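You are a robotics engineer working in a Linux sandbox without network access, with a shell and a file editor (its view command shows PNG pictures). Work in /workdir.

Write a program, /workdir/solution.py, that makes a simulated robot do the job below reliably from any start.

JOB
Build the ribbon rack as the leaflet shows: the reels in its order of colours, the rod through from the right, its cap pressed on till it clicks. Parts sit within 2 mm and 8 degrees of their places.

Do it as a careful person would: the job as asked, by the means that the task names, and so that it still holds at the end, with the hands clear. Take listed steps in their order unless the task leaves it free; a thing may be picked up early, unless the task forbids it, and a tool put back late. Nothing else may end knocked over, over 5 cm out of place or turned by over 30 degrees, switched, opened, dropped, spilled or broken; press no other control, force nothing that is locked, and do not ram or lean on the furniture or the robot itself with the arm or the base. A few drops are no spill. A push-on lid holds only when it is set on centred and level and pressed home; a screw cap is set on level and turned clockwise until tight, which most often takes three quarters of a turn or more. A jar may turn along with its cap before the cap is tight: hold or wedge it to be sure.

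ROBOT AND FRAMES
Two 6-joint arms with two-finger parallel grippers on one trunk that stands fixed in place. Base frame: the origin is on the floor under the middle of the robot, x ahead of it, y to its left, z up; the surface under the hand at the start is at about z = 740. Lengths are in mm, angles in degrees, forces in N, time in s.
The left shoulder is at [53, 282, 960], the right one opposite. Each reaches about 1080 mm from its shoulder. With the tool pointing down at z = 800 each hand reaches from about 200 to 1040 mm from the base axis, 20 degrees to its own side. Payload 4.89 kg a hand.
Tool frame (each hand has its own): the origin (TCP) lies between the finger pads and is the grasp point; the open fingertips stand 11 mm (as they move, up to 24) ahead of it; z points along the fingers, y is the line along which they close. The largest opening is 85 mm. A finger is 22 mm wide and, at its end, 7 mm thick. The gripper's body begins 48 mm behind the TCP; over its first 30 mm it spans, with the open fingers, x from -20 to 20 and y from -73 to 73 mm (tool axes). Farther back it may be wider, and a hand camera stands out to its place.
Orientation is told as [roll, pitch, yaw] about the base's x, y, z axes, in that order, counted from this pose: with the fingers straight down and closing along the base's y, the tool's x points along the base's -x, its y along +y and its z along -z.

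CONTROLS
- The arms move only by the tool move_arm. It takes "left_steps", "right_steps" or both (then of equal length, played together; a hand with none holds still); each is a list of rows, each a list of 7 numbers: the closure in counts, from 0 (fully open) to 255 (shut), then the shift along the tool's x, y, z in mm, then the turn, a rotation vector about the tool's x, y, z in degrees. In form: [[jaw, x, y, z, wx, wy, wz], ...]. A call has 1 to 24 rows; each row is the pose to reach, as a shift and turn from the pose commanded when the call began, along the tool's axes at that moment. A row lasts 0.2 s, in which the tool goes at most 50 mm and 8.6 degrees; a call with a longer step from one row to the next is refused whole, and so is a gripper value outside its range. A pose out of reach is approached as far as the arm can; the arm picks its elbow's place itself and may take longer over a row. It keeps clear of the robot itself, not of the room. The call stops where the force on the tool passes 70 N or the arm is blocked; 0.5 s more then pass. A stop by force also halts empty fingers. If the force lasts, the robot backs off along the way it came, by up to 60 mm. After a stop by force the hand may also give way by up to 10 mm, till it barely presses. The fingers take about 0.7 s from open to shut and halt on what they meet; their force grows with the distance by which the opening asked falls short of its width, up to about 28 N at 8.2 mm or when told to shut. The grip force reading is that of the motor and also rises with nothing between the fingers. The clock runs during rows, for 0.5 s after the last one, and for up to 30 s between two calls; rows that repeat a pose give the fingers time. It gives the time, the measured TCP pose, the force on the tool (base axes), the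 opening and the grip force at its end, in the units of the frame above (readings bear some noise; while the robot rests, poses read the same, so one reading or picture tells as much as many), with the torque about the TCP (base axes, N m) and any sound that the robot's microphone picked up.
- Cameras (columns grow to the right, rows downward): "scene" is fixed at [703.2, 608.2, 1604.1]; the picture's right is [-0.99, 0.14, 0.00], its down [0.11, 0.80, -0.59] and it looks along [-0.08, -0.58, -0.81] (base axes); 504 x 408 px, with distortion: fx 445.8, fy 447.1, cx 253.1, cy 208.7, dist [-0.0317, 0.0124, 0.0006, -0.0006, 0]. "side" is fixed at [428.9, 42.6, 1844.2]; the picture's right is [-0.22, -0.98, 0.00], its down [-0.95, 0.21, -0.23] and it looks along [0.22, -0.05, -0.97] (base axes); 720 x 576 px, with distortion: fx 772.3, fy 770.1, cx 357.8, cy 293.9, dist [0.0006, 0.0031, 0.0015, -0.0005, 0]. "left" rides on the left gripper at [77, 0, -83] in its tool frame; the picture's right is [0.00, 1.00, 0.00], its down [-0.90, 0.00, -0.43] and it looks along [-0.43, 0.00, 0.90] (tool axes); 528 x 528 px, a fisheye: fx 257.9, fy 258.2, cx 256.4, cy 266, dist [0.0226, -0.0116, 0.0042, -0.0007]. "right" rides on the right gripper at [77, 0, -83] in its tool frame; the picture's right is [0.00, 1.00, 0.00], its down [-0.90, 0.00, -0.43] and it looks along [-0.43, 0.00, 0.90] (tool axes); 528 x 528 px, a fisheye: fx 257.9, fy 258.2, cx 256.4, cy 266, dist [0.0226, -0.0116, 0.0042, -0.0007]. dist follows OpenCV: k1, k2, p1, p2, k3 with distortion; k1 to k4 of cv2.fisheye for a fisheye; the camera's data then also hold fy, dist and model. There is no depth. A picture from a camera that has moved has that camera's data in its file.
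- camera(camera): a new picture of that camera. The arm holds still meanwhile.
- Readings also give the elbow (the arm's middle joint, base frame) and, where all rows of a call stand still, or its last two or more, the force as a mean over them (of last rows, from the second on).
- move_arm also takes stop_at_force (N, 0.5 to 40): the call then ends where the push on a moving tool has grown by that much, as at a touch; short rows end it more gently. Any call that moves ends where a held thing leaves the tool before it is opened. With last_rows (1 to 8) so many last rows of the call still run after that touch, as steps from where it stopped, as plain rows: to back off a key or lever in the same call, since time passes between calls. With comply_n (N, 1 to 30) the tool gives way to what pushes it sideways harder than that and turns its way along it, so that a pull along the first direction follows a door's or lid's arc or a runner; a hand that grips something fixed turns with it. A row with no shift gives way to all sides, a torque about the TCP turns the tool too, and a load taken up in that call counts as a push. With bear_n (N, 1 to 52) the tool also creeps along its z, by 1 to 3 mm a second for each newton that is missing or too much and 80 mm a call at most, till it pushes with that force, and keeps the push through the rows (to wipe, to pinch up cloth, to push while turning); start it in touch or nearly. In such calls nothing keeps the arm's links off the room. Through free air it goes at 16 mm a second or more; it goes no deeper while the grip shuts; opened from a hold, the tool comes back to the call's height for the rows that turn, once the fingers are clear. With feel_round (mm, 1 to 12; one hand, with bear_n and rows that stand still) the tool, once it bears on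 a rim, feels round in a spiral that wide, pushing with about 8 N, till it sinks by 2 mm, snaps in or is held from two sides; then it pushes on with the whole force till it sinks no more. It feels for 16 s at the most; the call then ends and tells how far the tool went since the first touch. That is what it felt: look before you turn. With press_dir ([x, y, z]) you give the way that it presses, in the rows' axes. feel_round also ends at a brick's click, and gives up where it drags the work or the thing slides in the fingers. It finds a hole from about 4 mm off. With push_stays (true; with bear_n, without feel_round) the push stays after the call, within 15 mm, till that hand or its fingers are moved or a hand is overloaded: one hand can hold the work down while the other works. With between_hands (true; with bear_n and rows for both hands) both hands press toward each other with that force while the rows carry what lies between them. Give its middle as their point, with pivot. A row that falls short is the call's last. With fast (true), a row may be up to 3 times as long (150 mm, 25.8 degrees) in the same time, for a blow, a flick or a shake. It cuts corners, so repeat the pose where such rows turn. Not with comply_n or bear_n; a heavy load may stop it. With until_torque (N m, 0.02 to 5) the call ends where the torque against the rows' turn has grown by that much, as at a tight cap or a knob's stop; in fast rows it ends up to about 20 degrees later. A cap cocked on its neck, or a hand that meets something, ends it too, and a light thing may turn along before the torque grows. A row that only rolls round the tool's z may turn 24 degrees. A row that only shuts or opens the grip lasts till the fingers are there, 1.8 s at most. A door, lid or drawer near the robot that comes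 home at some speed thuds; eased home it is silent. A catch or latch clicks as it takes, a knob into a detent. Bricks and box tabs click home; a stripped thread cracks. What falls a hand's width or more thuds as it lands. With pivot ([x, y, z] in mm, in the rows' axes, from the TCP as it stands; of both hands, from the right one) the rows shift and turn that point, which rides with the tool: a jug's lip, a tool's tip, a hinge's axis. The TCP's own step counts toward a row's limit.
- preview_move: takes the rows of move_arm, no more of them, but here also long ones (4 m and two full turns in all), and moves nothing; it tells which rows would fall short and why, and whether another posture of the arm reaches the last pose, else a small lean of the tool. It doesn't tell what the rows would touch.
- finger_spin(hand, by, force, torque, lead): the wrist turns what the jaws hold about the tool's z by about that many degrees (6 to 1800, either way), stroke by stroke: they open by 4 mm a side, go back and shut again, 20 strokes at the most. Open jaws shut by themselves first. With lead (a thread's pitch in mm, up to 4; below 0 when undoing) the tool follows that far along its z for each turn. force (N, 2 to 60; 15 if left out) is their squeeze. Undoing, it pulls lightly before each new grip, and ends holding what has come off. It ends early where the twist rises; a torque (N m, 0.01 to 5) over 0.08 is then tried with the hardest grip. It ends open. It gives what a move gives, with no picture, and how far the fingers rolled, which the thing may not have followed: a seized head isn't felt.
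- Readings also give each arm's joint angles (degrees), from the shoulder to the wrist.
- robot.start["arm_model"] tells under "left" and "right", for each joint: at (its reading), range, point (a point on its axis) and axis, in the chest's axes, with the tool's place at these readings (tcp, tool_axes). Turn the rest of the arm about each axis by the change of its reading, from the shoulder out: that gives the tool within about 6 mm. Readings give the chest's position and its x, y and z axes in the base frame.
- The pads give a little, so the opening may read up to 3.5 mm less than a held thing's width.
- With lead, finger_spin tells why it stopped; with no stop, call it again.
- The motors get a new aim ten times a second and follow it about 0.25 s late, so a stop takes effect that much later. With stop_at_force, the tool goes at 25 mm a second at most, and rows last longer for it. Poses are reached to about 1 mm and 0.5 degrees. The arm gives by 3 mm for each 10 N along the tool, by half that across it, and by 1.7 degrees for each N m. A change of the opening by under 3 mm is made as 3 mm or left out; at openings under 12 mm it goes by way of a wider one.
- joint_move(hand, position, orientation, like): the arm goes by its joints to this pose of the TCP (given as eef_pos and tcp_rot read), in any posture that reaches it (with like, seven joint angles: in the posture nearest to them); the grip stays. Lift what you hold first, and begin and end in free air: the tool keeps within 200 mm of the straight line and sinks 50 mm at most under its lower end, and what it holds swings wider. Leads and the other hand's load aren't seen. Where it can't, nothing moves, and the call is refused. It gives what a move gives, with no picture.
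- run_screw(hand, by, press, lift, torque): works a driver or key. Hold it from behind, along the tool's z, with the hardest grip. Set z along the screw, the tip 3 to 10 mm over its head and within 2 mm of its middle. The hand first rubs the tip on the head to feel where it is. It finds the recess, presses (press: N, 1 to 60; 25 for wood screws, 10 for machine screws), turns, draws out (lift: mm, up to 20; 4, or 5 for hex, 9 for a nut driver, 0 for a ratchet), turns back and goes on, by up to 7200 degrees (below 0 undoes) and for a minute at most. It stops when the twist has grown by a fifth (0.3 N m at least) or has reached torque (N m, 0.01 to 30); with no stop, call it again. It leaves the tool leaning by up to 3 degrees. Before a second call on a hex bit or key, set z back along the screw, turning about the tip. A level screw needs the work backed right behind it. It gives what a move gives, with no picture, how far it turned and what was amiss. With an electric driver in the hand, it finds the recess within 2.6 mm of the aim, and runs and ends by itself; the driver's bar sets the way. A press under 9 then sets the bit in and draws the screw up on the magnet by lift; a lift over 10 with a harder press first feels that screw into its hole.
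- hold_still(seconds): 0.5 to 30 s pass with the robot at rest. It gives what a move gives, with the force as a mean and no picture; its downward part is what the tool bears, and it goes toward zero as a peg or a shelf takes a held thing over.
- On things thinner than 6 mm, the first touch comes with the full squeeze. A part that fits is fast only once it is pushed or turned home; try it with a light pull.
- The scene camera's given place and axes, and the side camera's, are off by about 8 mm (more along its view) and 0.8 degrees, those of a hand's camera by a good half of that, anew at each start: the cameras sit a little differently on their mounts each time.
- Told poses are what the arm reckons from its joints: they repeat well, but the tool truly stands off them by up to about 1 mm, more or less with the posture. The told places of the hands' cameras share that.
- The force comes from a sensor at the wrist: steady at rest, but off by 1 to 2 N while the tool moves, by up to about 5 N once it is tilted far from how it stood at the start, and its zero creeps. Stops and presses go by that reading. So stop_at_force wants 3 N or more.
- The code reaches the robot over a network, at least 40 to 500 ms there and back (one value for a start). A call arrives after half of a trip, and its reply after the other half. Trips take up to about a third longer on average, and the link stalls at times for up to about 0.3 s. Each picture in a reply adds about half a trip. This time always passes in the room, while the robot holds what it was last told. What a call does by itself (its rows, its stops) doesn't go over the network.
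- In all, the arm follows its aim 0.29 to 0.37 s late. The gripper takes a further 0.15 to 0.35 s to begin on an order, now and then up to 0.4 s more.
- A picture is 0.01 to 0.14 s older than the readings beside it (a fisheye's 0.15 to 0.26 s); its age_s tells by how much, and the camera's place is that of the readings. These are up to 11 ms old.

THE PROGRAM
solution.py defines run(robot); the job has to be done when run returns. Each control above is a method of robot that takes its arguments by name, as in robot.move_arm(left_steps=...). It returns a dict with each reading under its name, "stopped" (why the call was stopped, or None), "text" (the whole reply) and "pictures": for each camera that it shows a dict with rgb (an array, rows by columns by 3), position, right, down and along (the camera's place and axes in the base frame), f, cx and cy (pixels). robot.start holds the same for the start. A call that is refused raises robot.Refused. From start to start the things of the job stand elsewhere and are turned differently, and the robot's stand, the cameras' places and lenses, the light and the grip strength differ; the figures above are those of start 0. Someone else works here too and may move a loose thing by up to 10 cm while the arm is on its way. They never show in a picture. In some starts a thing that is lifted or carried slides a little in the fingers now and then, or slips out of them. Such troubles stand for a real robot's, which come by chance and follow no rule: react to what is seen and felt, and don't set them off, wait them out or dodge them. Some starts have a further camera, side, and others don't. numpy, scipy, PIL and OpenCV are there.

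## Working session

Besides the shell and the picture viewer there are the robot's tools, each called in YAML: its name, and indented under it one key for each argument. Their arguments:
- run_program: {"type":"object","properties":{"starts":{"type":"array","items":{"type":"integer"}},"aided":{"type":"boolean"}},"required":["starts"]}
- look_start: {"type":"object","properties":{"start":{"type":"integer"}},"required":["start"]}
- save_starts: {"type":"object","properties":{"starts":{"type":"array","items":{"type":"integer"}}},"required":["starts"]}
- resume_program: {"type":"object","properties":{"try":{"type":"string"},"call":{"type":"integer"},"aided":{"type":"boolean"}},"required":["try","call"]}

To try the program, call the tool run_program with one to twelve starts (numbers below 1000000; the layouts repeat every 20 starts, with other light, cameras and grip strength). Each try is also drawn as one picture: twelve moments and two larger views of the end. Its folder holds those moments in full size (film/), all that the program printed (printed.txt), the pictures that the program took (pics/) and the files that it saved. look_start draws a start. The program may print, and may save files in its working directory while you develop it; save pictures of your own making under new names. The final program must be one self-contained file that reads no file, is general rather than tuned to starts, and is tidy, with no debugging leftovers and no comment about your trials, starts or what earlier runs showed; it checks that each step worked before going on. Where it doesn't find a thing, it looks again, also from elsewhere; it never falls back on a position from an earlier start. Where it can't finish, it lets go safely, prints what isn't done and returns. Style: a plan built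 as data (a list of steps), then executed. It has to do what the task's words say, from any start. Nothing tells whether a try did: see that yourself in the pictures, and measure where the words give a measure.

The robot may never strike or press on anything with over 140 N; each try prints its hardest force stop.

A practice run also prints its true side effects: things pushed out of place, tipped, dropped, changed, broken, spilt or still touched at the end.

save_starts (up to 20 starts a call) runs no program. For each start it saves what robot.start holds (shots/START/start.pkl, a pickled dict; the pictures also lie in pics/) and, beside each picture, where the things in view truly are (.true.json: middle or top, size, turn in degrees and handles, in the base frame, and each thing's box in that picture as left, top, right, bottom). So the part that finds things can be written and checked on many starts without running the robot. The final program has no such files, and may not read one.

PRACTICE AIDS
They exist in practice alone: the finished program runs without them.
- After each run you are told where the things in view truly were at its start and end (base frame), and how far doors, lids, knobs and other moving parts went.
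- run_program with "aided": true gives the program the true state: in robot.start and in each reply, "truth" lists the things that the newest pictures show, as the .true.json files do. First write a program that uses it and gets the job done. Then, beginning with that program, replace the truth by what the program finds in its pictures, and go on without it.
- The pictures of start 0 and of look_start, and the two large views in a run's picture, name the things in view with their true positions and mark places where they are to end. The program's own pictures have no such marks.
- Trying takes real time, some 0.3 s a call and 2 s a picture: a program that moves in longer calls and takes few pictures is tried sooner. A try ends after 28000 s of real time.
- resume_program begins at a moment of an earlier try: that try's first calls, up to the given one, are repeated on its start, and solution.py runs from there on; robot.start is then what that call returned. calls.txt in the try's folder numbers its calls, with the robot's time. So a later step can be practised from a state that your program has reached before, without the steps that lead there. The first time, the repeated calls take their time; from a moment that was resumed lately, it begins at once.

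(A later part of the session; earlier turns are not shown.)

```bash
cd /workdir && wc -l src/*.py && cat cfg.json && ls runs | tail -20
```

```text
   29 src/00_head.py
  209 src/10_geometry.py
  221 src/20_parts.py
  441 src/30_vision.py
  160 src/40_arm.py
  248 src/50_bench.py
  131 src/60_grips.py
  186 src/70_handling.py
  316 src/80_steps.py
   77 src/90_plan.py
 2018 total
{}
015_start89
015_start90
015_start91
015_start92
015_start93
015_start94
015_start95
015_start96
015_start97
015_start98
015_start99
016_start103
016_start90
016_start91
016_start93
016_start94
016_start95
016_start97
016_start98
016_start99
```

```bash
cd /workdir && cat src/00_head.py src/10_geometry.py src/20_parts.py
```

```text
"""Builds the ribbon rack: cheeks, dividers, reels, rod, cap and ruler.

Each part has a known shape. It is found by fitting that shape to the hand
cameras' pictures, taken with a grip that also suits its seat, measured in the
fingers beside the rack, and let in under a force guard. A part that is not
where it was, or that leaves the fingers, is searched for and taken again.
The job itself is the list PLAN at the end of the file.
"""
import collections
import contextlib
import functools
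import itertools
import re
from dataclasses import dataclass, field

import cv2
import numpy as np
from numpy.linalg import norm
from scipy.ndimage import maximum_filter1d
from scipy.optimize import least_squares, linear_sum_assignment
from scipy.spatial.transform import Rotation

TABLE = 740.0


class Setback(Exception):
    """Something did not go as planned; the step may be tried again."""


# --------------------------------------------------------------------------
# Poses (4 x 4 matrices, mm and degrees)
# --------------------------------------------------------------------------
X, Y, Z = np.eye(3)


def pose(at=(0, 0, 0), axes=None):
    out = np.eye(4)
    out[:3, 3] = at
    if axes is not None:
        out[:3, :3] = axes
    return out


def turn(axis, degrees):
    return pose(axes=rotation(np.asarray(axis, float) * degrees))


def rotation(vector):
    return cv2.Rodrigues(np.radians(np.asarray(vector, float)))[0]


def rotation_vector(axes):
    return Rotation.from_matrix(axes[:3, :3]).as_rotvec(degrees=True)


def inverse(T):
    return pose(-T[:3, :3].T @ T[:3, 3], T[:3, :3].T)


def place(T, points):
    return np.asarray(points, float) @ T[:3, :3].T + T[:3, 3]


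def shifted(T, by):
    return pose(by) @ T


def nudged(T, step, about=(0, 0, 0)):
    """T shifted by step[:3] and turned by step[3:] about a point, in its own axes."""
    axes = rotation(step[3:6])
    return T @ pose(step[:3] + about - axes @ about, axes)


def between(A, B, share):
    spin = rotation_vector(A[:3, :3].T @ B[:3, :3])
    return pose(A[:3, 3] + share * (B[:3, 3] - A[:3, 3]), A[:3, :3] @ rotation(share * spin))


def gap(A, B):
    """Distance and angle between two poses."""
    cosine = (np.sum(A[:3, :3] * B[:3, :3]) - 1) / 2
    return norm(A[:3, 3] - B[:3, 3]), np.degrees(np.arccos(np.clip(cosine, -1, 1)))


def unit(v):
    return v / (norm(v, axis=-1, keepdims=True) + 1e-12)


def heading(T):
    return np.degrees(np.arctan2(T[1, 0], T[0, 0]))


def wrap(degrees):
    return (degrees + 180) % 360 - 180


def rolled_like(T, other):
    """T turned about its x axis so that its y axis is nearest to another's."""
    return T @ turn(X, np.degrees(np.arctan2(T[:3, 2] @ other[:3, 1], T[:3, 1] @ other[:3, 1])))


def on_table(x, y, yaw, height=0.0):
    return pose((x, y, TABLE + height)) @ turn(Z, yaw)


# --------------------------------------------------------------------------
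# Shapes: convex solids for hiding and collisions, sampled edges for fitting
# --------------------------------------------------------------------------
ALONG_X = pose(axes=np.array([Y, Z, X]).T)


def arc(radius, centre=(0, 0), start=0, end=360, step=10):
    a = np.radians(np.arange(start, end + (end - start < 360), step))
    return np.c_[np.cos(a), np.sin(a)] * radius + centre


def rectangle(x0, x1, y0, y1):
    return np.array([(x0, y0), (x1, y0), (x1, y1), (x0, y1)], float)


class Shape:
    def __init__(self, spacing=3.0):
        self.spacing, self.solids, self.rows, self.hulls = spacing, [], [], []
        self.gleaming = False       # whether the edges drawn next are of polished metal

    def edge(self, a, b, n1, n2, sharp=True):
        a, b = np.array(a, float), np.array(b, float)
        count = max(1, int(norm(b - a) / self.spacing + 0.41))
        for share in (np.arange(count) + 0.5) / count:
            self.rows.append([*(a + share * (b - a)), *unit(b - a), *n1, *n2, sharp, self.gleaming])

    def mark(self, outline, z, up=1, frame=pose()):
        """A closed line on a flat face: the rim of a hole or a printed ring."""
        ring = place(frame, np.c_[outline, np.full(len(outline), z)])
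        normal = frame[:3, 2] * up
        for a, b in zip(ring, np.roll(ring, -1, 0)):
            self.edge(a, b, normal, normal)
        return self

    def prism(self, outline, z0, z1, frame=pose(), rims=(True, True), ribs=True, lowest=-np.inf):
        """A convex outline (counter-clockwise), drawn out along the frame's z."""
        low, high = (place(frame, np.c_[outline, np.full(len(outline), z)]) for z in (z0, z1))
        up = frame[:3, 2]
        sides = unit(np.cross(np.roll(low, -1, 0) - low, up))
        normals = np.vstack([sides, -up, up])
        offsets = np.r_[np.sum(sides * low, 1), -up @ low[0], up @ high[0]]
        corners = np.vstack([low, high])
        middle = corners.mean(0)
        self.solids.append((normals, offsets, middle, norm(corners - middle, axis=1).max()))
        self.hulls.append(corners)
        for i, side in enumerate(sides):
            j = (i + 1) % len(sides)
            raised = max(low[i, 2], low[j, 2]) > lowest
            if rims[0] and raised:
                self.edge(low[i], low[j], side, -up)
            if rims[1] and raised:
                self.edge(high[i], high[j], side, up)
            if ribs and low[i, 2] > lowest:
                self.edge(low[i], high[i], sides[i - 1], side, sides[i - 1] @ side < 0.8)
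        return self

    def box(self, x0, x1, y0, y1, z0, z1, **options):
        return self.prism(rectangle(x0, x1, y0, y1), z0, z1, **options)

    def add(self, other, at):
        back = at[:3, :3].T
        self.rows += list(np.c_[place(at, other.points), other.tangents @ back, other.n1 @ back, other.n2 @ back,
                                other.sharp, other.shiny])
        self.solids += [(normals @ back, offsets + normals @ back @ at[:3, 3], place(at, middle), radius)
                        for normals, offsets, middle, radius in other.solids]
        self.hulls += [place(at, hull) for hull in other.hulls]
        return self

    def done(self):
        rows = np.array(self.rows)
        self.points, self.tangents, self.n1, self.n2 = (rows[:, i:i + 3] for i in (0, 3, 6, 9))
        self.sharp, self.shiny = rows[:, 12] > 0, rows[:, 13] > 0
        self.corners = np.vstack(self.hulls)
        self.lows, self.highs = np.array([(hull.min(0), hull.max(0)) for hull in self.hulls]).transpose(1, 0, 2)
        self.low, self.high = self.corners.min(0), self.corners.max(0)
        self.middle = (self.low + self.high) / 2
        self.radius = norm(self.corners - self.middle, axis=1).max()
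        return self

    def distance(self, points):
        """Least distance of each point from the solids (below 0 inside)."""
        return np.min([(points @ n.T - d).max(-1) for n, d, _, _ in self.solids], 0)

    def filling(self, solids, count=90):
        """Points spread through some of the solids."""
        chance = np.random.default_rng(0)
        corners = np.vstack([self.hulls[i] for i in solids])
        points = chance.uniform(corners.min(0), corners.max(0), (40 * count, 3))
        inside = [(points @ self.solids[i][0].T < self.solids[i][1]).all(1) for i in solids]
        return points[np.any(inside, 0)][:count]

    def hides(self, points, eye, grown=-0.15):
        """Which points have a solid between them and the eye."""
        hidden = np.zeros(len(points), bool)
        rays = eye - points
        length = norm(rays, axis=1) + 1e-9
        for normals, offsets, middle, radius in self.solids:
            near = np.flatnonzero(norm(np.cross(middle - points, rays), axis=1) < (radius + 3) * length)
            if len(near):
                speed = rays[near] @ normals.T
                at = (offsets + grown - points[near] @ normals.T) / np.where(speed == 0, 1e-12, speed)
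                enter = np.where(speed < 0, at, 0).max(1)
                leave = np.where(speed >= 0, at, 1).min(1)
                hidden[near] |= enter < leave
        return hidden

    def outline(self, eye):
        """Indices of the edge samples that show from the eye."""
        rays = unit(eye - self.points)
        f1, f2 = np.sum(rays * self.n1, 1), np.sum(rays * self.n2, 1)
        shown = np.flatnonzero(np.where(self.sharp, np.maximum(f1, f2) > 0.12, f1 * f2 < 0))
        return shown[~self.hides(self.points[shown], eye)]


def clearance(moving, poses, fixed, at, reach=12.0):
    """Least distance between a shape at any of some poses and another shape, up to reach."""
    relative = inverse(at) @ np.asarray(poses)
    centres = (moving.lows + moving.highs) / 2 @ relative[:, :3, :3].transpose(0, 2, 1) + relative[:, None, :3, 3]
    halves = (moving.highs - moving.lows) / 2 @ np.abs(relative[:, :3, :3]).transpose(0, 2, 1) + reach
    relative = relative[((centres + halves > fixed.low) & (centres - halves < fixed.high)).all(2).any(1)]
    least = reach
    if not len(relative):
        return least
    for solid, other, frames in ((fixed, moving, relative), (moving, fixed, np.linalg.inv(relative))):
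        points = (other.points @ frames[:, :3, :3].transpose(0, 2, 1) + frames[:, None, :3, 3]).reshape(-1, 3)
        points = points[((points > solid.low - reach) & (points < solid.high + reach)).all(1)]
        near = ((points > solid.lows[:, None] - reach) & (points < solid.highs[:, None] + reach)).all(2)
        for i in np.flatnonzero(near.any(1)):
            normals, offsets = solid.solids[i][:2]
            least = min(least, (points[near[i]] @ normals.T - offsets).max(1).min())
    return least


# --------------------------------------------------------------------------
# The kit. Rack axes: x along the rod from left to right, y to the back, z up.
# Every part is drawn as it sits in the rack, and is gripped along its y.
# --------------------------------------------------------------------------
PITCH = 31.8
AXIS_Y, AXIS_Z, ROD_Z = 13.0, 50.0, 49.4
SLOT_FLOOR, BASE_TOP, CRADLE_TOP = 8.0, 20.0, 36.0
CHEEK_X, CHEEK_FACE = 113.3, 117.8
PEG_X, PEG_Y, PEG_TOP = 90.0, -39.5, 30.0
ROD_LENGTH, KNOB_LENGTH, CAP_LENGTH = 254.0, 18.0, 22.0
HOLDER_SLOTS = [(46 * i - 69, 45 * j, 5) for i in range(4) for j in (-1, 1)]
HALF_TURN = turn(Z, 180)


def base_shape():
    shape = Shape(4).box(-127, 127, -53, 53, 0, BASE_TOP)
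    slots = [((i - 2.5) * PITCH, 2.9) for i in range(6)] + [(-CHEEK_X, 4.9), (CHEEK_X, 4.9)]
    for x, half in slots:
        shape.mark(rectangle(x - half, x + half, AXIS_Y - 24.4, AXIS_Y + 24.4), BASE_TOP)
    for bay, side in itertools.product(range(-3, 4), (1, -1)):
        wedge = np.array([(8.2, BASE_TOP), (24, BASE_TOP), (24, CRADLE_TOP - 0.2)])[::side]
        shape.prism(wedge * (side, 1) + (AXIS_Y, 0), bay * PITCH - 12, bay * PITCH + 12, ALONG_X,
                    lowest=BASE_TOP + 0.1)
    for x in (-PEG_X, PEG_X):
        shape.prism(arc(2.7, (x, PEG_Y), step=30), BASE_TOP, PEG_TOP, rims=(False, True))
    return shape.done()


def add_plate(shape, thickness, height, at=(0, 0, 0)):
    frame = pose(at) @ ALONG_X
    outline = np.vstack([[(-24.07, 0), (24.07, 0)], arc(24.07, (0, height - 24), 0, 180)])
    shape.prism(outline, -thickness / 2, thickness / 2, frame)
    for side in (1, -1):
        shape.mark(arc(4.75, (0, 42), step=30), side * thickness / 2, side, frame)
    return shape


def reel_shape():
    shape = Shape(4).prism(arc(25.6), -9.8, 9.8, ALONG_X)
    for side in (1, -1):
        shape.prism(arc(27), *sorted((9.8 * side, 11 * side)), ALONG_X, rims=(side < 0, side > 0), ribs=False)
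        shape.mark(arc(11, step=20), side * 11, side, ALONG_X)
        shape.mark(arc(6, step=30), side * 11, side, ALONG_X)
    return shape.done()


def cap_shape():
    shape = Shape().prism(arc(11.1, step=15), 2 - CAP_LENGTH, 0, ALONG_X, rims=(False, True))
    shape.prism(arc(9, step=15), -CAP_LENGTH, 2 - CAP_LENGTH, ALONG_X, rims=(True, False), ribs=False)
    return shape.mark(arc(4.2, step=30), 0, 1, ALONG_X).done()


def knob_shape():
    shape = Shape().prism(arc(11, step=15), 0, KNOB_LENGTH - 2, ALONG_X, rims=(True, False))
    return shape.prism(arc(9, step=15), KNOB_LENGTH - 2, KNOB_LENGTH, ALONG_X, rims=(False, True), ribs=False).done()


def rod_shape():
    shape = knob_shape()
    shape.spacing, shape.gleaming = 6, True
    shape.prism(arc(4, step=22.5), 6 - ROD_LENGTH, 0, ALONG_X, rims=(False, False))
    shape.prism(arc(1.5, step=60), -ROD_LENGTH, 6 - ROD_LENGTH, ALONG_X, rims=(True, False), ribs=False)
    return shape.done()


def ruler_shape():
    shape = Shape(4).box(-100, 100, -9, 9, 0, 10)
    for x in (-PEG_X, PEG_X):
        shape.mark(arc(3.5, (x, 0), step=20), 10)
    return shape.done()


def holder_shape(plates=()):
    shape = Shape(5).box(-90, 90, -80, 80, 0, 15)
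    for at in plates:
        add_plate(shape, 6, 68, at)
    return shape.done()


def stand_shape():
    shape = Shape(5).box(-91, 91, -12, 12, 0, 4)
    for x, y in itertools.product((-85, 85), (-8.2, 8.2)):
        shape.box(x - 6, x + 6, y - 3.8, y + 3.8, 4, 22)
    return shape.done()


def room_shape():
    """The leaflet on its easel, the wall and the sill, from the middle of the leaflet's foot."""
    across = pose(axes=np.array([X, Z, -Y]).T)
    shape = Shape(10)
    for z in np.arange(0, 260, 26):
        step = np.array([(0.57 * z, z), (195, z), (195, z + 26), (0.57 * (z + 26), z + 26)])
        shape.prism(step, -210, 210, across, ribs=False)
    shape.spacing = 60
    return shape.box(195, 400, -700, 700, 0, 900).box(135, 200, -700, 700, 255, 380).done()


def fingertip(opening):
    """How far the fingertips stand ahead of the TCP."""
    return float(np.interp(opening, (0, 13, 35, 53, 70, 85), (24, 24.3, 23.3, 20.7, 16.5, 11)))


@functools.lru_cache(maxsize=None)
def gripper_shape(opening, camera=True):
    tip, g = fingertip(opening), opening / 2
    shape = Shape(4)
    for side in (1, -1):
        def mirrored(points):
            return (np.array(points, float) * (side, 1))[::side]
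        shape.spacing = 3
        shape.prism(mirrored(rectangle(g, g + 7, tip - 38, tip)), -11, 11, ALONG_X)
        shape.prism(mirrored(rectangle(g + 7, g + 13.5, tip - 42, tip - 7)), -8, 8, ALONG_X)
        shape.spacing = 5
        linkage = cv2.convexHull(np.float32([(g + 1, tip - 38), (g + 13, tip - 38), (g + 34, tip - 44),
                                             (70, -72), (70, -96), (7, -96), (7, -64)]))[:, 0]
        shape.prism(mirrored(linkage), -19, 19, ALONG_X)
    shape.prism(np.array([(-43, -103), (43, -103), (43, -80), (22, -47), (-22, -47), (-43, -80)]), -16, 16, ALONG_X)
    shape.spacing = 7
    shape.box(-57, -28, -19, 19, -122, -82)
    if camera:
        across = pose(axes=np.array([X, Z, -Y]).T)
        housing = np.array([(37, -130), (76, -118), (102, -106), (92, -84), (72, -70), (37, -116)])
        shape.prism(housing, -14, 14, across)
    shape.spacing = 12
    return shape.prism(arc(39, step=20), -200, -102).done()


# Colour ranges against the table's: (red over blue), (green over both), (lightness), as logarithms.
PAINTS = {
    "table": ((-0.22, 0.17), (-0.07, 0.07), (-0.9, 0.6)),
    "paper": ((0.15, 0.55), (-0.08, 0.1), (0.08, 2)),
    "wood": ((0.4, 1.7), (-0.05, 0.22), (-1.3, 2)),
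    "pale": ((0.4, 1.15), (-0.02, 0.17), (-0.9, 2)),
    "dark": ((0.38, 1.5), (-0.2, 0.05), (-3, -0.05)),
    "brass": ((0.35, 1.8), (0.04, 0.5), (-0.7, 2)),
}
WHITE = 0.28                        # white's red over blue, against the table's
RIBBONS = {"red": -26, "orange": 4, "yellow": 27, "green": 90, "blue": -175, "purple": -112, "pink": -52}  # hues

# How far a fit may shift (mm) and turn (degrees) a pose along each axis.
RESTING = np.array([4, 4, 0.5, 0.2, 0.2, 4])
LOOSE = np.array([4, 4, 4, 6, 6, 6])
PINCHED = np.array([4, 0.8, 4, 1.5, 8, 1.5])
SETTLED = np.array([1, 1, 0.5, 0.2, 0.2, 0.5])
CLAMPED = np.array([4, 0.01, 4, 0.01, 8, 0.01])
SEATED = np.array([2, 0.4, 0.4, 0.6, 0.8, 0.8])


@dataclass(eq=False)
class Kind:
    shape: Shape
    rests: list                     # the poses in which it can lie on a table, the usual one first
    painted: tuple = (0,)           # which of its solids show its paint
    width: float = 0.0              # between the pads
    face: tuple = (0, 0, 0, 0)      # x and z ranges over which the pads can bear
    holds: tuple = ()               # x, z and how far the fingertips reach past there; the best first
    round: bool = False             # the same all round its x axis
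    flips: tuple = (0, 180)         # turns of the tool about its own axis with which it may be held
    reversible: bool = False        # fits its seat either way round
    approach: tuple = (0, 0, 20)    # from its seat to where it is lined up
    leans: tuple = (0,)             # angles about its x at which it can go in
    short: float = 1.0              # it may be let go this far short of its seat
    track: tuple = (0,)             # how far along the rod from its seat it may be found
    play: float = 0.0               # and how far from it it still counts as seated
    shown: float = 0.55             # share of its edges that have to show when it is there
    bulk: Shape = None              # what of it no other part can pass through
    filling: np.ndarray = field(init=False)

    def __post_init__(self):
        self.bulk, self.filling = self.bulk or self.shape, self.shape.filling(self.painted)


def lying(height, tilt=90):
    return pose((0, 0, height)) @ turn(Y, -tilt)


def plate_kind(thickness, height, grips):
    return Kind(add_plate(Shape(), thickness, height).done(), [lying(thickness / 2), pose()], width=48,
                face=(-thickness / 2, thickness / 2, 1, height - 24), holds=[(0, z, 5) for z in grips],
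                reversible=True, approach=(0, 0, 44), short=6, play=1)


BASE = Kind(base_shape(), [pose()], width=48, face=(-12, 12, 21, 35), holds=[(0, 28, 6)])
CHEEK = plate_kind(9, 78, (38, 42, 34, 24, 14))
DIVIDER = plate_kind(5, 66, (35, 38, 31, 24, 14))
REEL = Kind(reel_shape(), [lying(11), lying(27, 0)], width=54, face=(-11, 11, 0, 0), holds=[(0, 0, 12), (0, 0, 7)],
            round=True, reversible=True, approach=(0, 0, 72), short=7, track=(0, -1.5, 1.5, -3, 3), play=2.5)
ROD = Kind(rod_shape(), [lying(20, 0), lying(11, 1.6)], width=8, face=(-240, -2, 0, 0),
           holds=[(x, 0, 10) for x in (-58, -72, -90)], round=True, approach=(ROD_LENGTH + 12, 0, 0),
           flips=(0,), leans=(0, 20, -20), short=121, track=range(0, 200, 3), play=1, bulk=knob_shape())
CAP = Kind(cap_shape(), [lying(0, -90), lying(11, 0), lying(CAP_LENGTH)], width=22, face=(-20, 0, 0, 0),
           holds=[(-13, 0, 8), (-13, 0, 4)], round=True, approach=(-28, 0, 0), leans=(0, 20, -20), short=10,
           track=range(0, -16, -2), play=1, shown=0.42)
RULER = Kind(ruler_shape(), [pose()], width=18, face=(-95, 95, 0.5, 10), holds=[(x, 9, 5) for x in (0, -30, 30)],
             reversible=True, approach=(0, 0, 22), leans=(0, 5, -5), short=6.5)
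FULL_HOLDER = Kind(holder_shape(HOLDER_SLOTS), [pose()], painted=range(1, 9))
HOLDER = Kind(holder_shape(), [pose()])
STAND = Kind(stand_shape(), [pose()])
ROOM = Kind(room_shape(), [pose()])


@dataclass(eq=False)
class Thing:
    name: str
    kind: Kind
    paint: str = None
    pose: np.ndarray = None         # where it is, or was last seen
    leeway: np.ndarray = None       # how it is free to move there; None while it is lost
    home: np.ndarray = None         # its place in the rack, from when its turn has come
    seat: np.ndarray = None         # just how it sits there, once it does
    spurned: list = field(default_factory=list)     # tool poses with which taking it has failed

    @property
    def shape(self):
        return self.kind.shape

    @property
    def middle(self):
        return place(self.pose, self.shape.middle)
```

```bash
cd /workdir && cat src/50_bench.py src/60_grips.py
```

```text
# --------------------------------------------------------------------------
# The bench: what stands where, and how the hands get about and look at it
# --------------------------------------------------------------------------
PARKED = pose((420, -520, 1020), DOWN)
HEADROOM = 12.0


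class Bench:
    def __init__(self, robot):
        link = Link(robot)
        self.left, self.right = self.hands = Hand(link, "left"), Hand(link, "right")
        things = [Thing("leaflet", ROOM), Thing("base", BASE, "wood"), Thing("holder", HOLDER),
                  Thing("stand", STAND), Thing("rod", ROD, "dark"), Thing("cap", CAP, "dark"),
                  Thing("ruler", RULER, "brass")]
        things += [Thing(f"{side} cheek", CHEEK, "dark") for side in ("left", "right")]
        things += [Thing(f"divider {n}", DIVIDER, "pale") for n in range(1, 7)]
        things += [Thing(f"{colour} reel", REEL, colour) for colour in RIBBONS]
        self.things = {thing.name: thing for thing in things}
        self.base, self.room = self.things["base"], self.things["leaflet"]
        self.table = None           # x and y ranges of the table top
        self.done = set()           # titles of the steps that are done

    def known(self, *without):
        placed = (t for t in self.things.values() if t.pose is not None and t not in without)
        return [t for t in placed if t.leeway is not None or t is self.base]

    def riders(self, thing):
        """The parts that go with a thing: for the base, those that sit in it."""
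        return [t for t in self.things.values() if t.seat is not None and thing is self.base]

    def searcher(self, thing, views):
        whole, riders = thing, self.riders(thing)
        if riders:
            shape = Shape().add(thing.shape, pose())
            for part in riders:
                shape.add(part.shape, part.seat)
            whole = Thing("rack", Kind(shape.done(), thing.kind.rests), thing.paint)
        return Search(whole, views, self.known(thing, *riders))

    def other(self, hand):
        return self.right if hand is self.left else self.left

    def note(self, thing, at, leeway=RESTING):
        """Records where a thing is; what sits in the base goes with the base."""
        thing.pose, thing.leeway = at, leeway
        for part in self.riders(thing):
            part.pose = at @ part.seat

    def lose(self, thing):
        thing.leeway = thing.seat = None
        self.done.discard(thing.name)

    # ---- room to move ----

    def skyline(self, *without):
        """How high things stand on the table map, each made wider by the headroom."""
        heights = np.zeros(TableMap.SIZE, np.float32)
        hulls = [place(t.pose, hull) for t in self.known(*without) for hull in t.shape.hulls]
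        for hull in sorted(hulls, key=lambda h: h[:, 2].max()):
            if hull[:, 2].max() < TABLE + 300:
                outline = cv2.convexHull(TableMap.cells(hull).astype(np.int32))
                cv2.fillConvexPoly(heights, outline, float(hull[:, 2].max() - TABLE))
        return TableMap.widened(heights, HEADROOM)

    def arm_room(self, hand, tool, skyline):
        """Clearance of the arm behind a tool pose; below 0 where it does not reach."""
        posture = hand.posture(tool)
        if posture.strain > 1:
            return -1.0
        under = posture.joints[:, None] + LINK_RADIUS * BOWL
        over = under[..., 2] - TABLE - sample(skyline, TableMap.cells(under), cv2.INTER_NEAREST)
        beside = ROOM.shape.distance(place(inverse(self.room.pose), posture.joints)) - LINK_RADIUS
        return min(over.min(), beside.min()) - 8

    def clearance(self, shape, poses, *without):
        """Least distance of a shape at some poses from the known things, up to 12 mm."""
        margins = {thing: 8 * (thing is self.room) for thing in self.known(*without)}
        return min([12] + [clearance(shape, poses, t.shape, t.pose, 12 + m) - m for t, m in margins.items()])

    def travel(self, hand, goal):
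        """Goes to a pose, as high over the table as the things on the way demand."""
        if not self.other(hand).busy:
            self.park(self.other(hand))
        self.cross(hand, goal)

    def park(self, hand):
        if gap(hand.tool, hand.sided(PARKED))[0] > 20:
            self.cross(hand, hand.sided(PARKED))

    def cross(self, hand, goal):
        skyline = self.skyline(hand.load)
        points = hand.shape.points[::2]
        if hand.load:
            points = np.vstack([points, place(hand.held, hand.load.shape.points)])
        for _ in range(3):
            path = hand.sweep(hand.tool, goal)
            needs = []
            for tool in path:
                arm = hand.posture(tool).joints[:, None] + LINK_RADIUS * BOWL
                body = np.vstack([place(tool, points), arm.reshape(-1, 3)])
                ground = TABLE + sample(skyline, TableMap.cells(body), cv2.INTER_NEAREST)
                needs.append(max(0, (ground + HEADROOM - body[:, 2]).max()))
            needs = maximum_filter1d(needs, 7)
            lifts = np.minimum(np.maximum.accumulate(needs), np.maximum.accumulate(needs[::-1])[::-1])
            way = [shifted(tool, lift * Z) for tool, lift in zip(path, lifts)]
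            hand.move(*way[:-1:3], way[-1], goal, mm=45)
            distance, angle = gap(hand.tool, goal)
            if distance < 3 and angle < 1.5:
                return
        raise Setback(f"the {hand.side} hand did not get where it was sent")

    # ---- looking ----

    def viewpoint(self, hand, target, distance, yaw, slant):
        """The free pose nearest to one whose camera looks at a point along yaw, slanted from straight down."""
        skyline, options = self.skyline(), []
        for turned, leaned, farther in itertools.product(range(-180, 180, 15), (0, 12, -12, 25, 40), (0, 50)):
            tool = turn(Z, yaw + turned) @ turn(Y, 25 - slant - leaned) @ pose(axes=DOWN)
            tool = shifted(tool, target - place(tool @ CAMERA, (0, -0.1 * distance, distance + farther)))
            options.append((abs(turned) + 2 * abs(leaned) + farther, tool))
        shape, other = gripper_shape(85), self.other(hand)
        bulky = [(ROOM.shape, self.room.pose)] + [(other.shape, other.tool)] * other.busy
        for _, tool in sorted(options, key=lambda option: option[0]):
            points = place(tool, shape.points)
            over = points[:, 2] - TABLE - sample(skyline, TableMap.cells(points), cv2.INTER_NEAREST)
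            if (over.min() > 15 and self.arm_room(hand, tool, skyline) > 10
                    and all(clearance(shape, [tool], *obstacle, 30) >= 30 for obstacle in bulky)):
                return tool
        raise Setback(f"the {hand.side} hand finds no place to look from")

    def look_at(self, hand, target, distance, yaw, slant):
        hand.set_jaw(0 if hand.load else 85)
        self.travel(hand, self.viewpoint(hand, np.asarray(target, float), distance, yaw, slant))
        return hand.look()

    def overview(self, height=975):
        """Pictures of the whole table."""
        views = []
        for hand, ys in ((self.right, (-180, -460)), (self.left, (100, 380))):
            hand.set_jaw(85)
            for x, y in ((500, ys[0]), (760, ys[0]), (760, ys[1]), (500, ys[1])):
                tool = pose((x, y, height), DOWN)
                if self.room.leeway is None:
                    hand.move(tool)
                else:
                    self.travel(hand, tool)
                views.append(hand.look())
            hand.move(hand.sided(PARKED))
        return views

    def refined(self, thing, views, at, leeway):
        """A fit of a thing from a pose that is close to the true one."""
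        guess = Guess(thing.shape, at, leeway, self.base.pose[:3, :3])
        fit(views, [guess], [(t.shape, t.pose) for t in self.known(thing)], (3, 2, 1.5))
        return guess

    def shows(self, thing, views, mm, degrees):
        """Tells whether the views show a thing about where it was, and if so updates its pose."""
        guess = self.searcher(thing, views).near(thing.pose, mm, degrees, thing.leeway)
        if guess.likely:
            self.note(thing, guess.pose, thing.leeway)
            if thing is self.base:
                level = on_table(*guess.pose[:2, 3], heading(guess.pose))
                self.note(thing, self.refined(thing, views, level, SETTLED).pose)
        return guess.likely

    def sight(self, thing, views, mm=4, degrees=3):
        """Updates a thing's pose from some views; it counts as lost if they do not show it."""
        if not self.shows(thing, views, mm, degrees):
            self.lose(thing)
            raise Setback(f"the {thing.name} is not where it was")

    def in_rack(self, thing, views):
        """The best fit of a part at its place in the rack."""
        starts = (self.base.pose @ shifted(thing.home, x * X) for x in thing.kind.track)
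        guess = max((self.refined(thing, views, at, SEATED) for at in starts), key=lambda guess: guess.quality)
        guess.merit, guess.leeway = SURE + guess.quality - thing.kind.shown, LOOSE
        return guess

    def shows_in_rack(self, thing, views):
        """Tells whether the views show a part at its place in the rack, and if so notes it there."""
        guess = self.in_rack(thing, views)
        if guess.merit > SURE:
            self.note(thing, guess.pose, LOOSE)
        return guess.merit > SURE

    def shows_held(self, hand, views):
        """Tells whether the views show the hand's load, and if so notes how it lies in the fingers."""
        thing = hand.load
        leeway = CLAMPED if thing.kind is ROD else PINCHED
        guess = self.searcher(thing, views).near(thing.pose, 4, 6, leeway, hand.tool[:3, :3])
        if guess.likely:
            thing.pose, hand.held = guess.pose, inverse(hand.tool) @ guess.pose
        return guess.likely

    def measure(self, hand, views):
        """Finds the held part and the base; a hand over the rack stands back if its load hides too much."""
        if not self.shows_held(hand, views):
            raise Setback(f"the {hand.load.name} does not show in the fingers")
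        if hand.load.kind in (ROD, CAP):
            self.sight(self.base, views, 2, 1)
        elif not self.shows(self.base, views, 2, 1):
            here = hand.tool
            self.sight(self.base, [self.look_at(hand, self.base.middle, 290, heading(here) + 180, 25)], 2, 1)
            self.travel(hand, here)

    def search(self, thing, views, rests, around=None):
        """Fits of a thing at the likeliest spots, the best first."""
        area = TableMap.area(*self.table)
        if around is not None:
            area &= TableMap.area(*np.repeat(around[:2], 2) + (-150, 150, -150, 150))
        search = self.searcher(thing, views)
        spots = search.spots(area, 16 if thing.paint is None else 5 if rests else 3)
        guesses = [search.at(spot, rests) for spot in spots + ([] if around is None else [around[:2]])]
        if around is not None and rests and thing is not self.base:
            guesses += [search.near(thing.pose, 4, 4, LOOSE), search.below(thing.pose)]
        for guess in guesses:
            guess.merit -= self.doubt(thing, guess, search)
        if thing.home is not None:
            guesses.append(self.in_rack(thing, views))
        return sorted(guesses, key=lambda guess: -guess.merit)

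    def doubt(self, thing, guess, search):
        """What speaks against a fit: a wrong hue, or a place that the table or another thing takes up."""
        sunk = 0 if guess.leeway is RESTING else TABLE - place(guess.pose, thing.shape.corners)[:, 2].min()
        holders = [self.base, self.things["holder"]] if thing.kind in (CHEEK, DIVIDER, RULER) else []
        others = self.known(thing, self.room, *self.riders(thing), *holders)
        overlap = -min([0] + [clearance(thing.kind.bulk, [guess.pose], t.kind.bulk, t.pose) for t in others])
        hue = search.hue_error(guess.pose, thing.paint) if thing.paint in RIBBONS else 0
        return max(0, sunk - 2) / 4 + max(0, overlap - 3) / 4 + max(0, hue - 16) / 15

    def find(self, thing):
        """Looks for a lost thing: where it was last seen, then from elsewhere, then all over the table."""
        views, around = [], None if thing.pose is None else place(thing.pose, thing.kind.filling.mean(0))
        for look in range(3 if around is None else 0, 4):
            if look < 3:
                hand = self.left if around[1] > 0 else self.right
                yaw = (0, 90, -90)[look] * (-1 if hand is self.left else 1)
                views.append(self.look_at(hand, (*around[:2], TABLE + 20), 240, yaw, 15 if look else 5))
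            else:
                views, around = views + self.overview(950), None
            for rests in (thing.kind.rests, None) if look and thing is not self.base else (thing.kind.rests,):
                for guess in self.search(thing, views, rests, around)[:1]:
                    if guess.merit > (SURE + 0.3 if look == 0 else SURE):
                        return self.note(thing, guess.pose, guess.leeway)
        raise Setback(f"the {thing.name} is nowhere to be seen")


# --------------------------------------------------------------------------
# Choosing a grip that suits both where a part lies and where it is to go
# --------------------------------------------------------------------------
STEEPEST = 66.0                     # greatest tilt of the tool
LOOK_FROM = 50.0                    # height over a grip from which the part is looked at


@dataclass
class Grip:
    hand: Hand
    tool: np.ndarray                # the tool's pose in the part's frame
    start: np.ndarray               # the part's pose now, rolled to suit if it is round
    goal: np.ndarray                # the part's pose where it is to go
    short: float                    # how far short of the goal the fingers have to let go
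    cost: float


def tilt(tools):
    return np.degrees(np.arccos(np.clip(-tools[..., 2, 2], -1, 1)))


def open_for(kind):
    return min(85, int(kind.width) + 18)


def let_go(kind):
    return int(kind.width) + 6


def holds_of(kind):
    """Tool poses in the part's frame, and how far down its list of holds each one is."""
    tools, ranks = [], []
    middle, angles = AXIS_Y if kind is BASE else 0, np.arange(0, 360, 3.75)
    for (rank, (x, z, bite)), angle, flip in itertools.product(enumerate(kind.holds), angles, kind.flips):
        tools.append(pose((x, middle, z)) @ turn(Y, angle) @ turn(Z, flip) @ pose((0, 0, bite - fingertip(kind.width))))
        ranks.append(rank)
    return np.array(tools), np.array(ranks)


def pad_contact(kind, tool):
    """Length of the patch over which the pads bear on the part."""
    x0, x1, z0, z1 = kind.face
    x, z = np.meshgrid(np.arange(x0, x1 + 0.1, 0.5), np.arange(z0, z1 + 0.1, 0.5))
    local = place(inverse(tool), np.c_[x.ravel(), 0 * x.ravel(), z.ravel()])
    tip = fingertip(kind.width)
    under = local[(np.abs(local[:, 0]) < 10.5) & (local[:, 2] < tip - 0.5) & (local[:, 2] > tip - 36)]
    return norm(np.ptp(under, axis=0)) if len(under) else 0.0


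def tightness(room, least):
    return np.inf if room < least else 0.04 * max(0, 7 - room) ** 2


def choose_grip(bench, thing, goals, way, hands=None):
    """The cheapest grip that brings a thing to one of some poses from the given direction, or None."""
    kind, skyline = thing.kind, bench.skyline(thing)
    holds, ranks = holds_of(kind)
    starts = np.array([thing.pose @ turn(X, roll) for roll in range(0, 360 if kind.round else 1, 15)])
    goals = np.array(goals)
    picking, placing = (tilt(poses[:, None] @ holds) for poses in (starts, goals))
    costs = ((picking[:, None] / 30) ** 2 + (placing[None] / 30) ** 2 + 0.4 * ranks
             + np.where((picking[:, None] > STEEPEST) | (placing[None] > STEEPEST), np.inf, 0))
    shut = gripper_shape(int(kind.width))

    @functools.lru_cache(maxsize=None)
    def raised(s, h):
        """The hold, lifted clear of the table."""
        tool = starts[s] @ holds[h]
        lift = max(0, TABLE + 1.2 - place(tool, shut.corners)[:, 2].min())
        if kind.round and picking[s, h] > 45 and abs(thing.pose[2, 0]) > 0.9:
            lift = max(lift, 0.2 * np.ptp(kind.face[:2]))
        return tuple(np.round(starts[s][2, :3] * lift, 1))

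    @functools.lru_cache(maxsize=None)
    def contact_cost(h, lift):
        hold = shifted(holds[h], lift)
        length = pad_contact(kind, hold)
        fouled = min(clearance(gripper_shape(o), [hold], kind.shape, pose()) for o in (let_go(kind), open_for(kind)))
        return np.inf if length < 5 or fouled < 0.8 else (8 / length) ** 2

    @functools.lru_cache(maxsize=None)
    def pick_cost(s, h):
        tool = starts[s] @ shifted(holds[h], raised(s, h))
        if any(gap(tool, old)[0] < 6 and gap(tool, old)[1] < 12 for old in thing.spurned):
            return np.inf
        column = [shifted(tool, up * Z) for up in (0, 12, 28, LOOK_FROM)]
        return tightness(bench.clearance(gripper_shape(open_for(kind)), column, thing), 1.0)

    @functools.lru_cache(maxsize=None)
    def place_cost(g, h, lift):
        tool = goals[g] @ shifted(holds[h], lift)

        def room_to_let_go(short):
            at = shifted(tool, short * unit(way))
            room = bench.clearance(gripper_shape(let_go(kind)), [at], thing)
            fits = place(at, shut.corners)[:, 2].min() > TABLE + 0.5 and room > (1.5 if kind.short < 20 else 5)
            return room * fits

        if not room_to_let_go(kind.short):
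            return np.inf, 0
        short = next(short for short in np.linspace(0, kind.short, 12) if room_to_let_go(short))
        rest = [shifted(tool, share * way) for share in (0.3, 0.6, 1) if share * norm(way) > short]
        room = min(room_to_let_go(short), bench.clearance(shut, rest, thing))
        return tightness(room, 0.8) + 1.5 * short / kind.short, short

    @functools.lru_cache(maxsize=None)
    def arm_cost(hand, at_goal, index, h, lift):
        tool = (goals if at_goal else starts)[index] @ shifted(holds[h], lift)
        ends = tool, shifted(tool, way if at_goal else LOOK_FROM * Z)
        if min(bench.arm_room(hand, end, skyline) for end in ends) < 0:
            return np.inf
        return max(hand.posture(end).strain for end in ends) ** 6 + max(0, hand.sided(tool)[1, 3]) / 200

    best = Grip(None, None, None, None, 0, 40.0)
    for s, g, h in zip(*np.unravel_index(np.argsort(costs, axis=None), costs.shape)):
        if costs[s, g, h] >= best.cost:
            break
        lift = raised(s, h)
        for hand in hands or bench.hands:
            cost = costs[s, g, h] + contact_cost(h, lift)
            for extra in (lambda: arm_cost(hand, True, g, h, lift), lambda: place_cost(g, h, lift)[0],
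                          lambda: arm_cost(hand, False, s, h, lift), lambda: pick_cost(s, h)):
                cost += extra() if cost < best.cost else 0
            if cost < best.cost:
                hold = shifted(holds[h], lift)
                cost += abs(hand.posture(starts[s] @ hold).roll - hand.posture(goals[g] @ hold).roll) / 300
            if cost < best.cost:
                best = Grip(hand, hold, starts[s], goals[g], place_cost(g, h, lift)[1], cost)
    return best if best.hand else None
```

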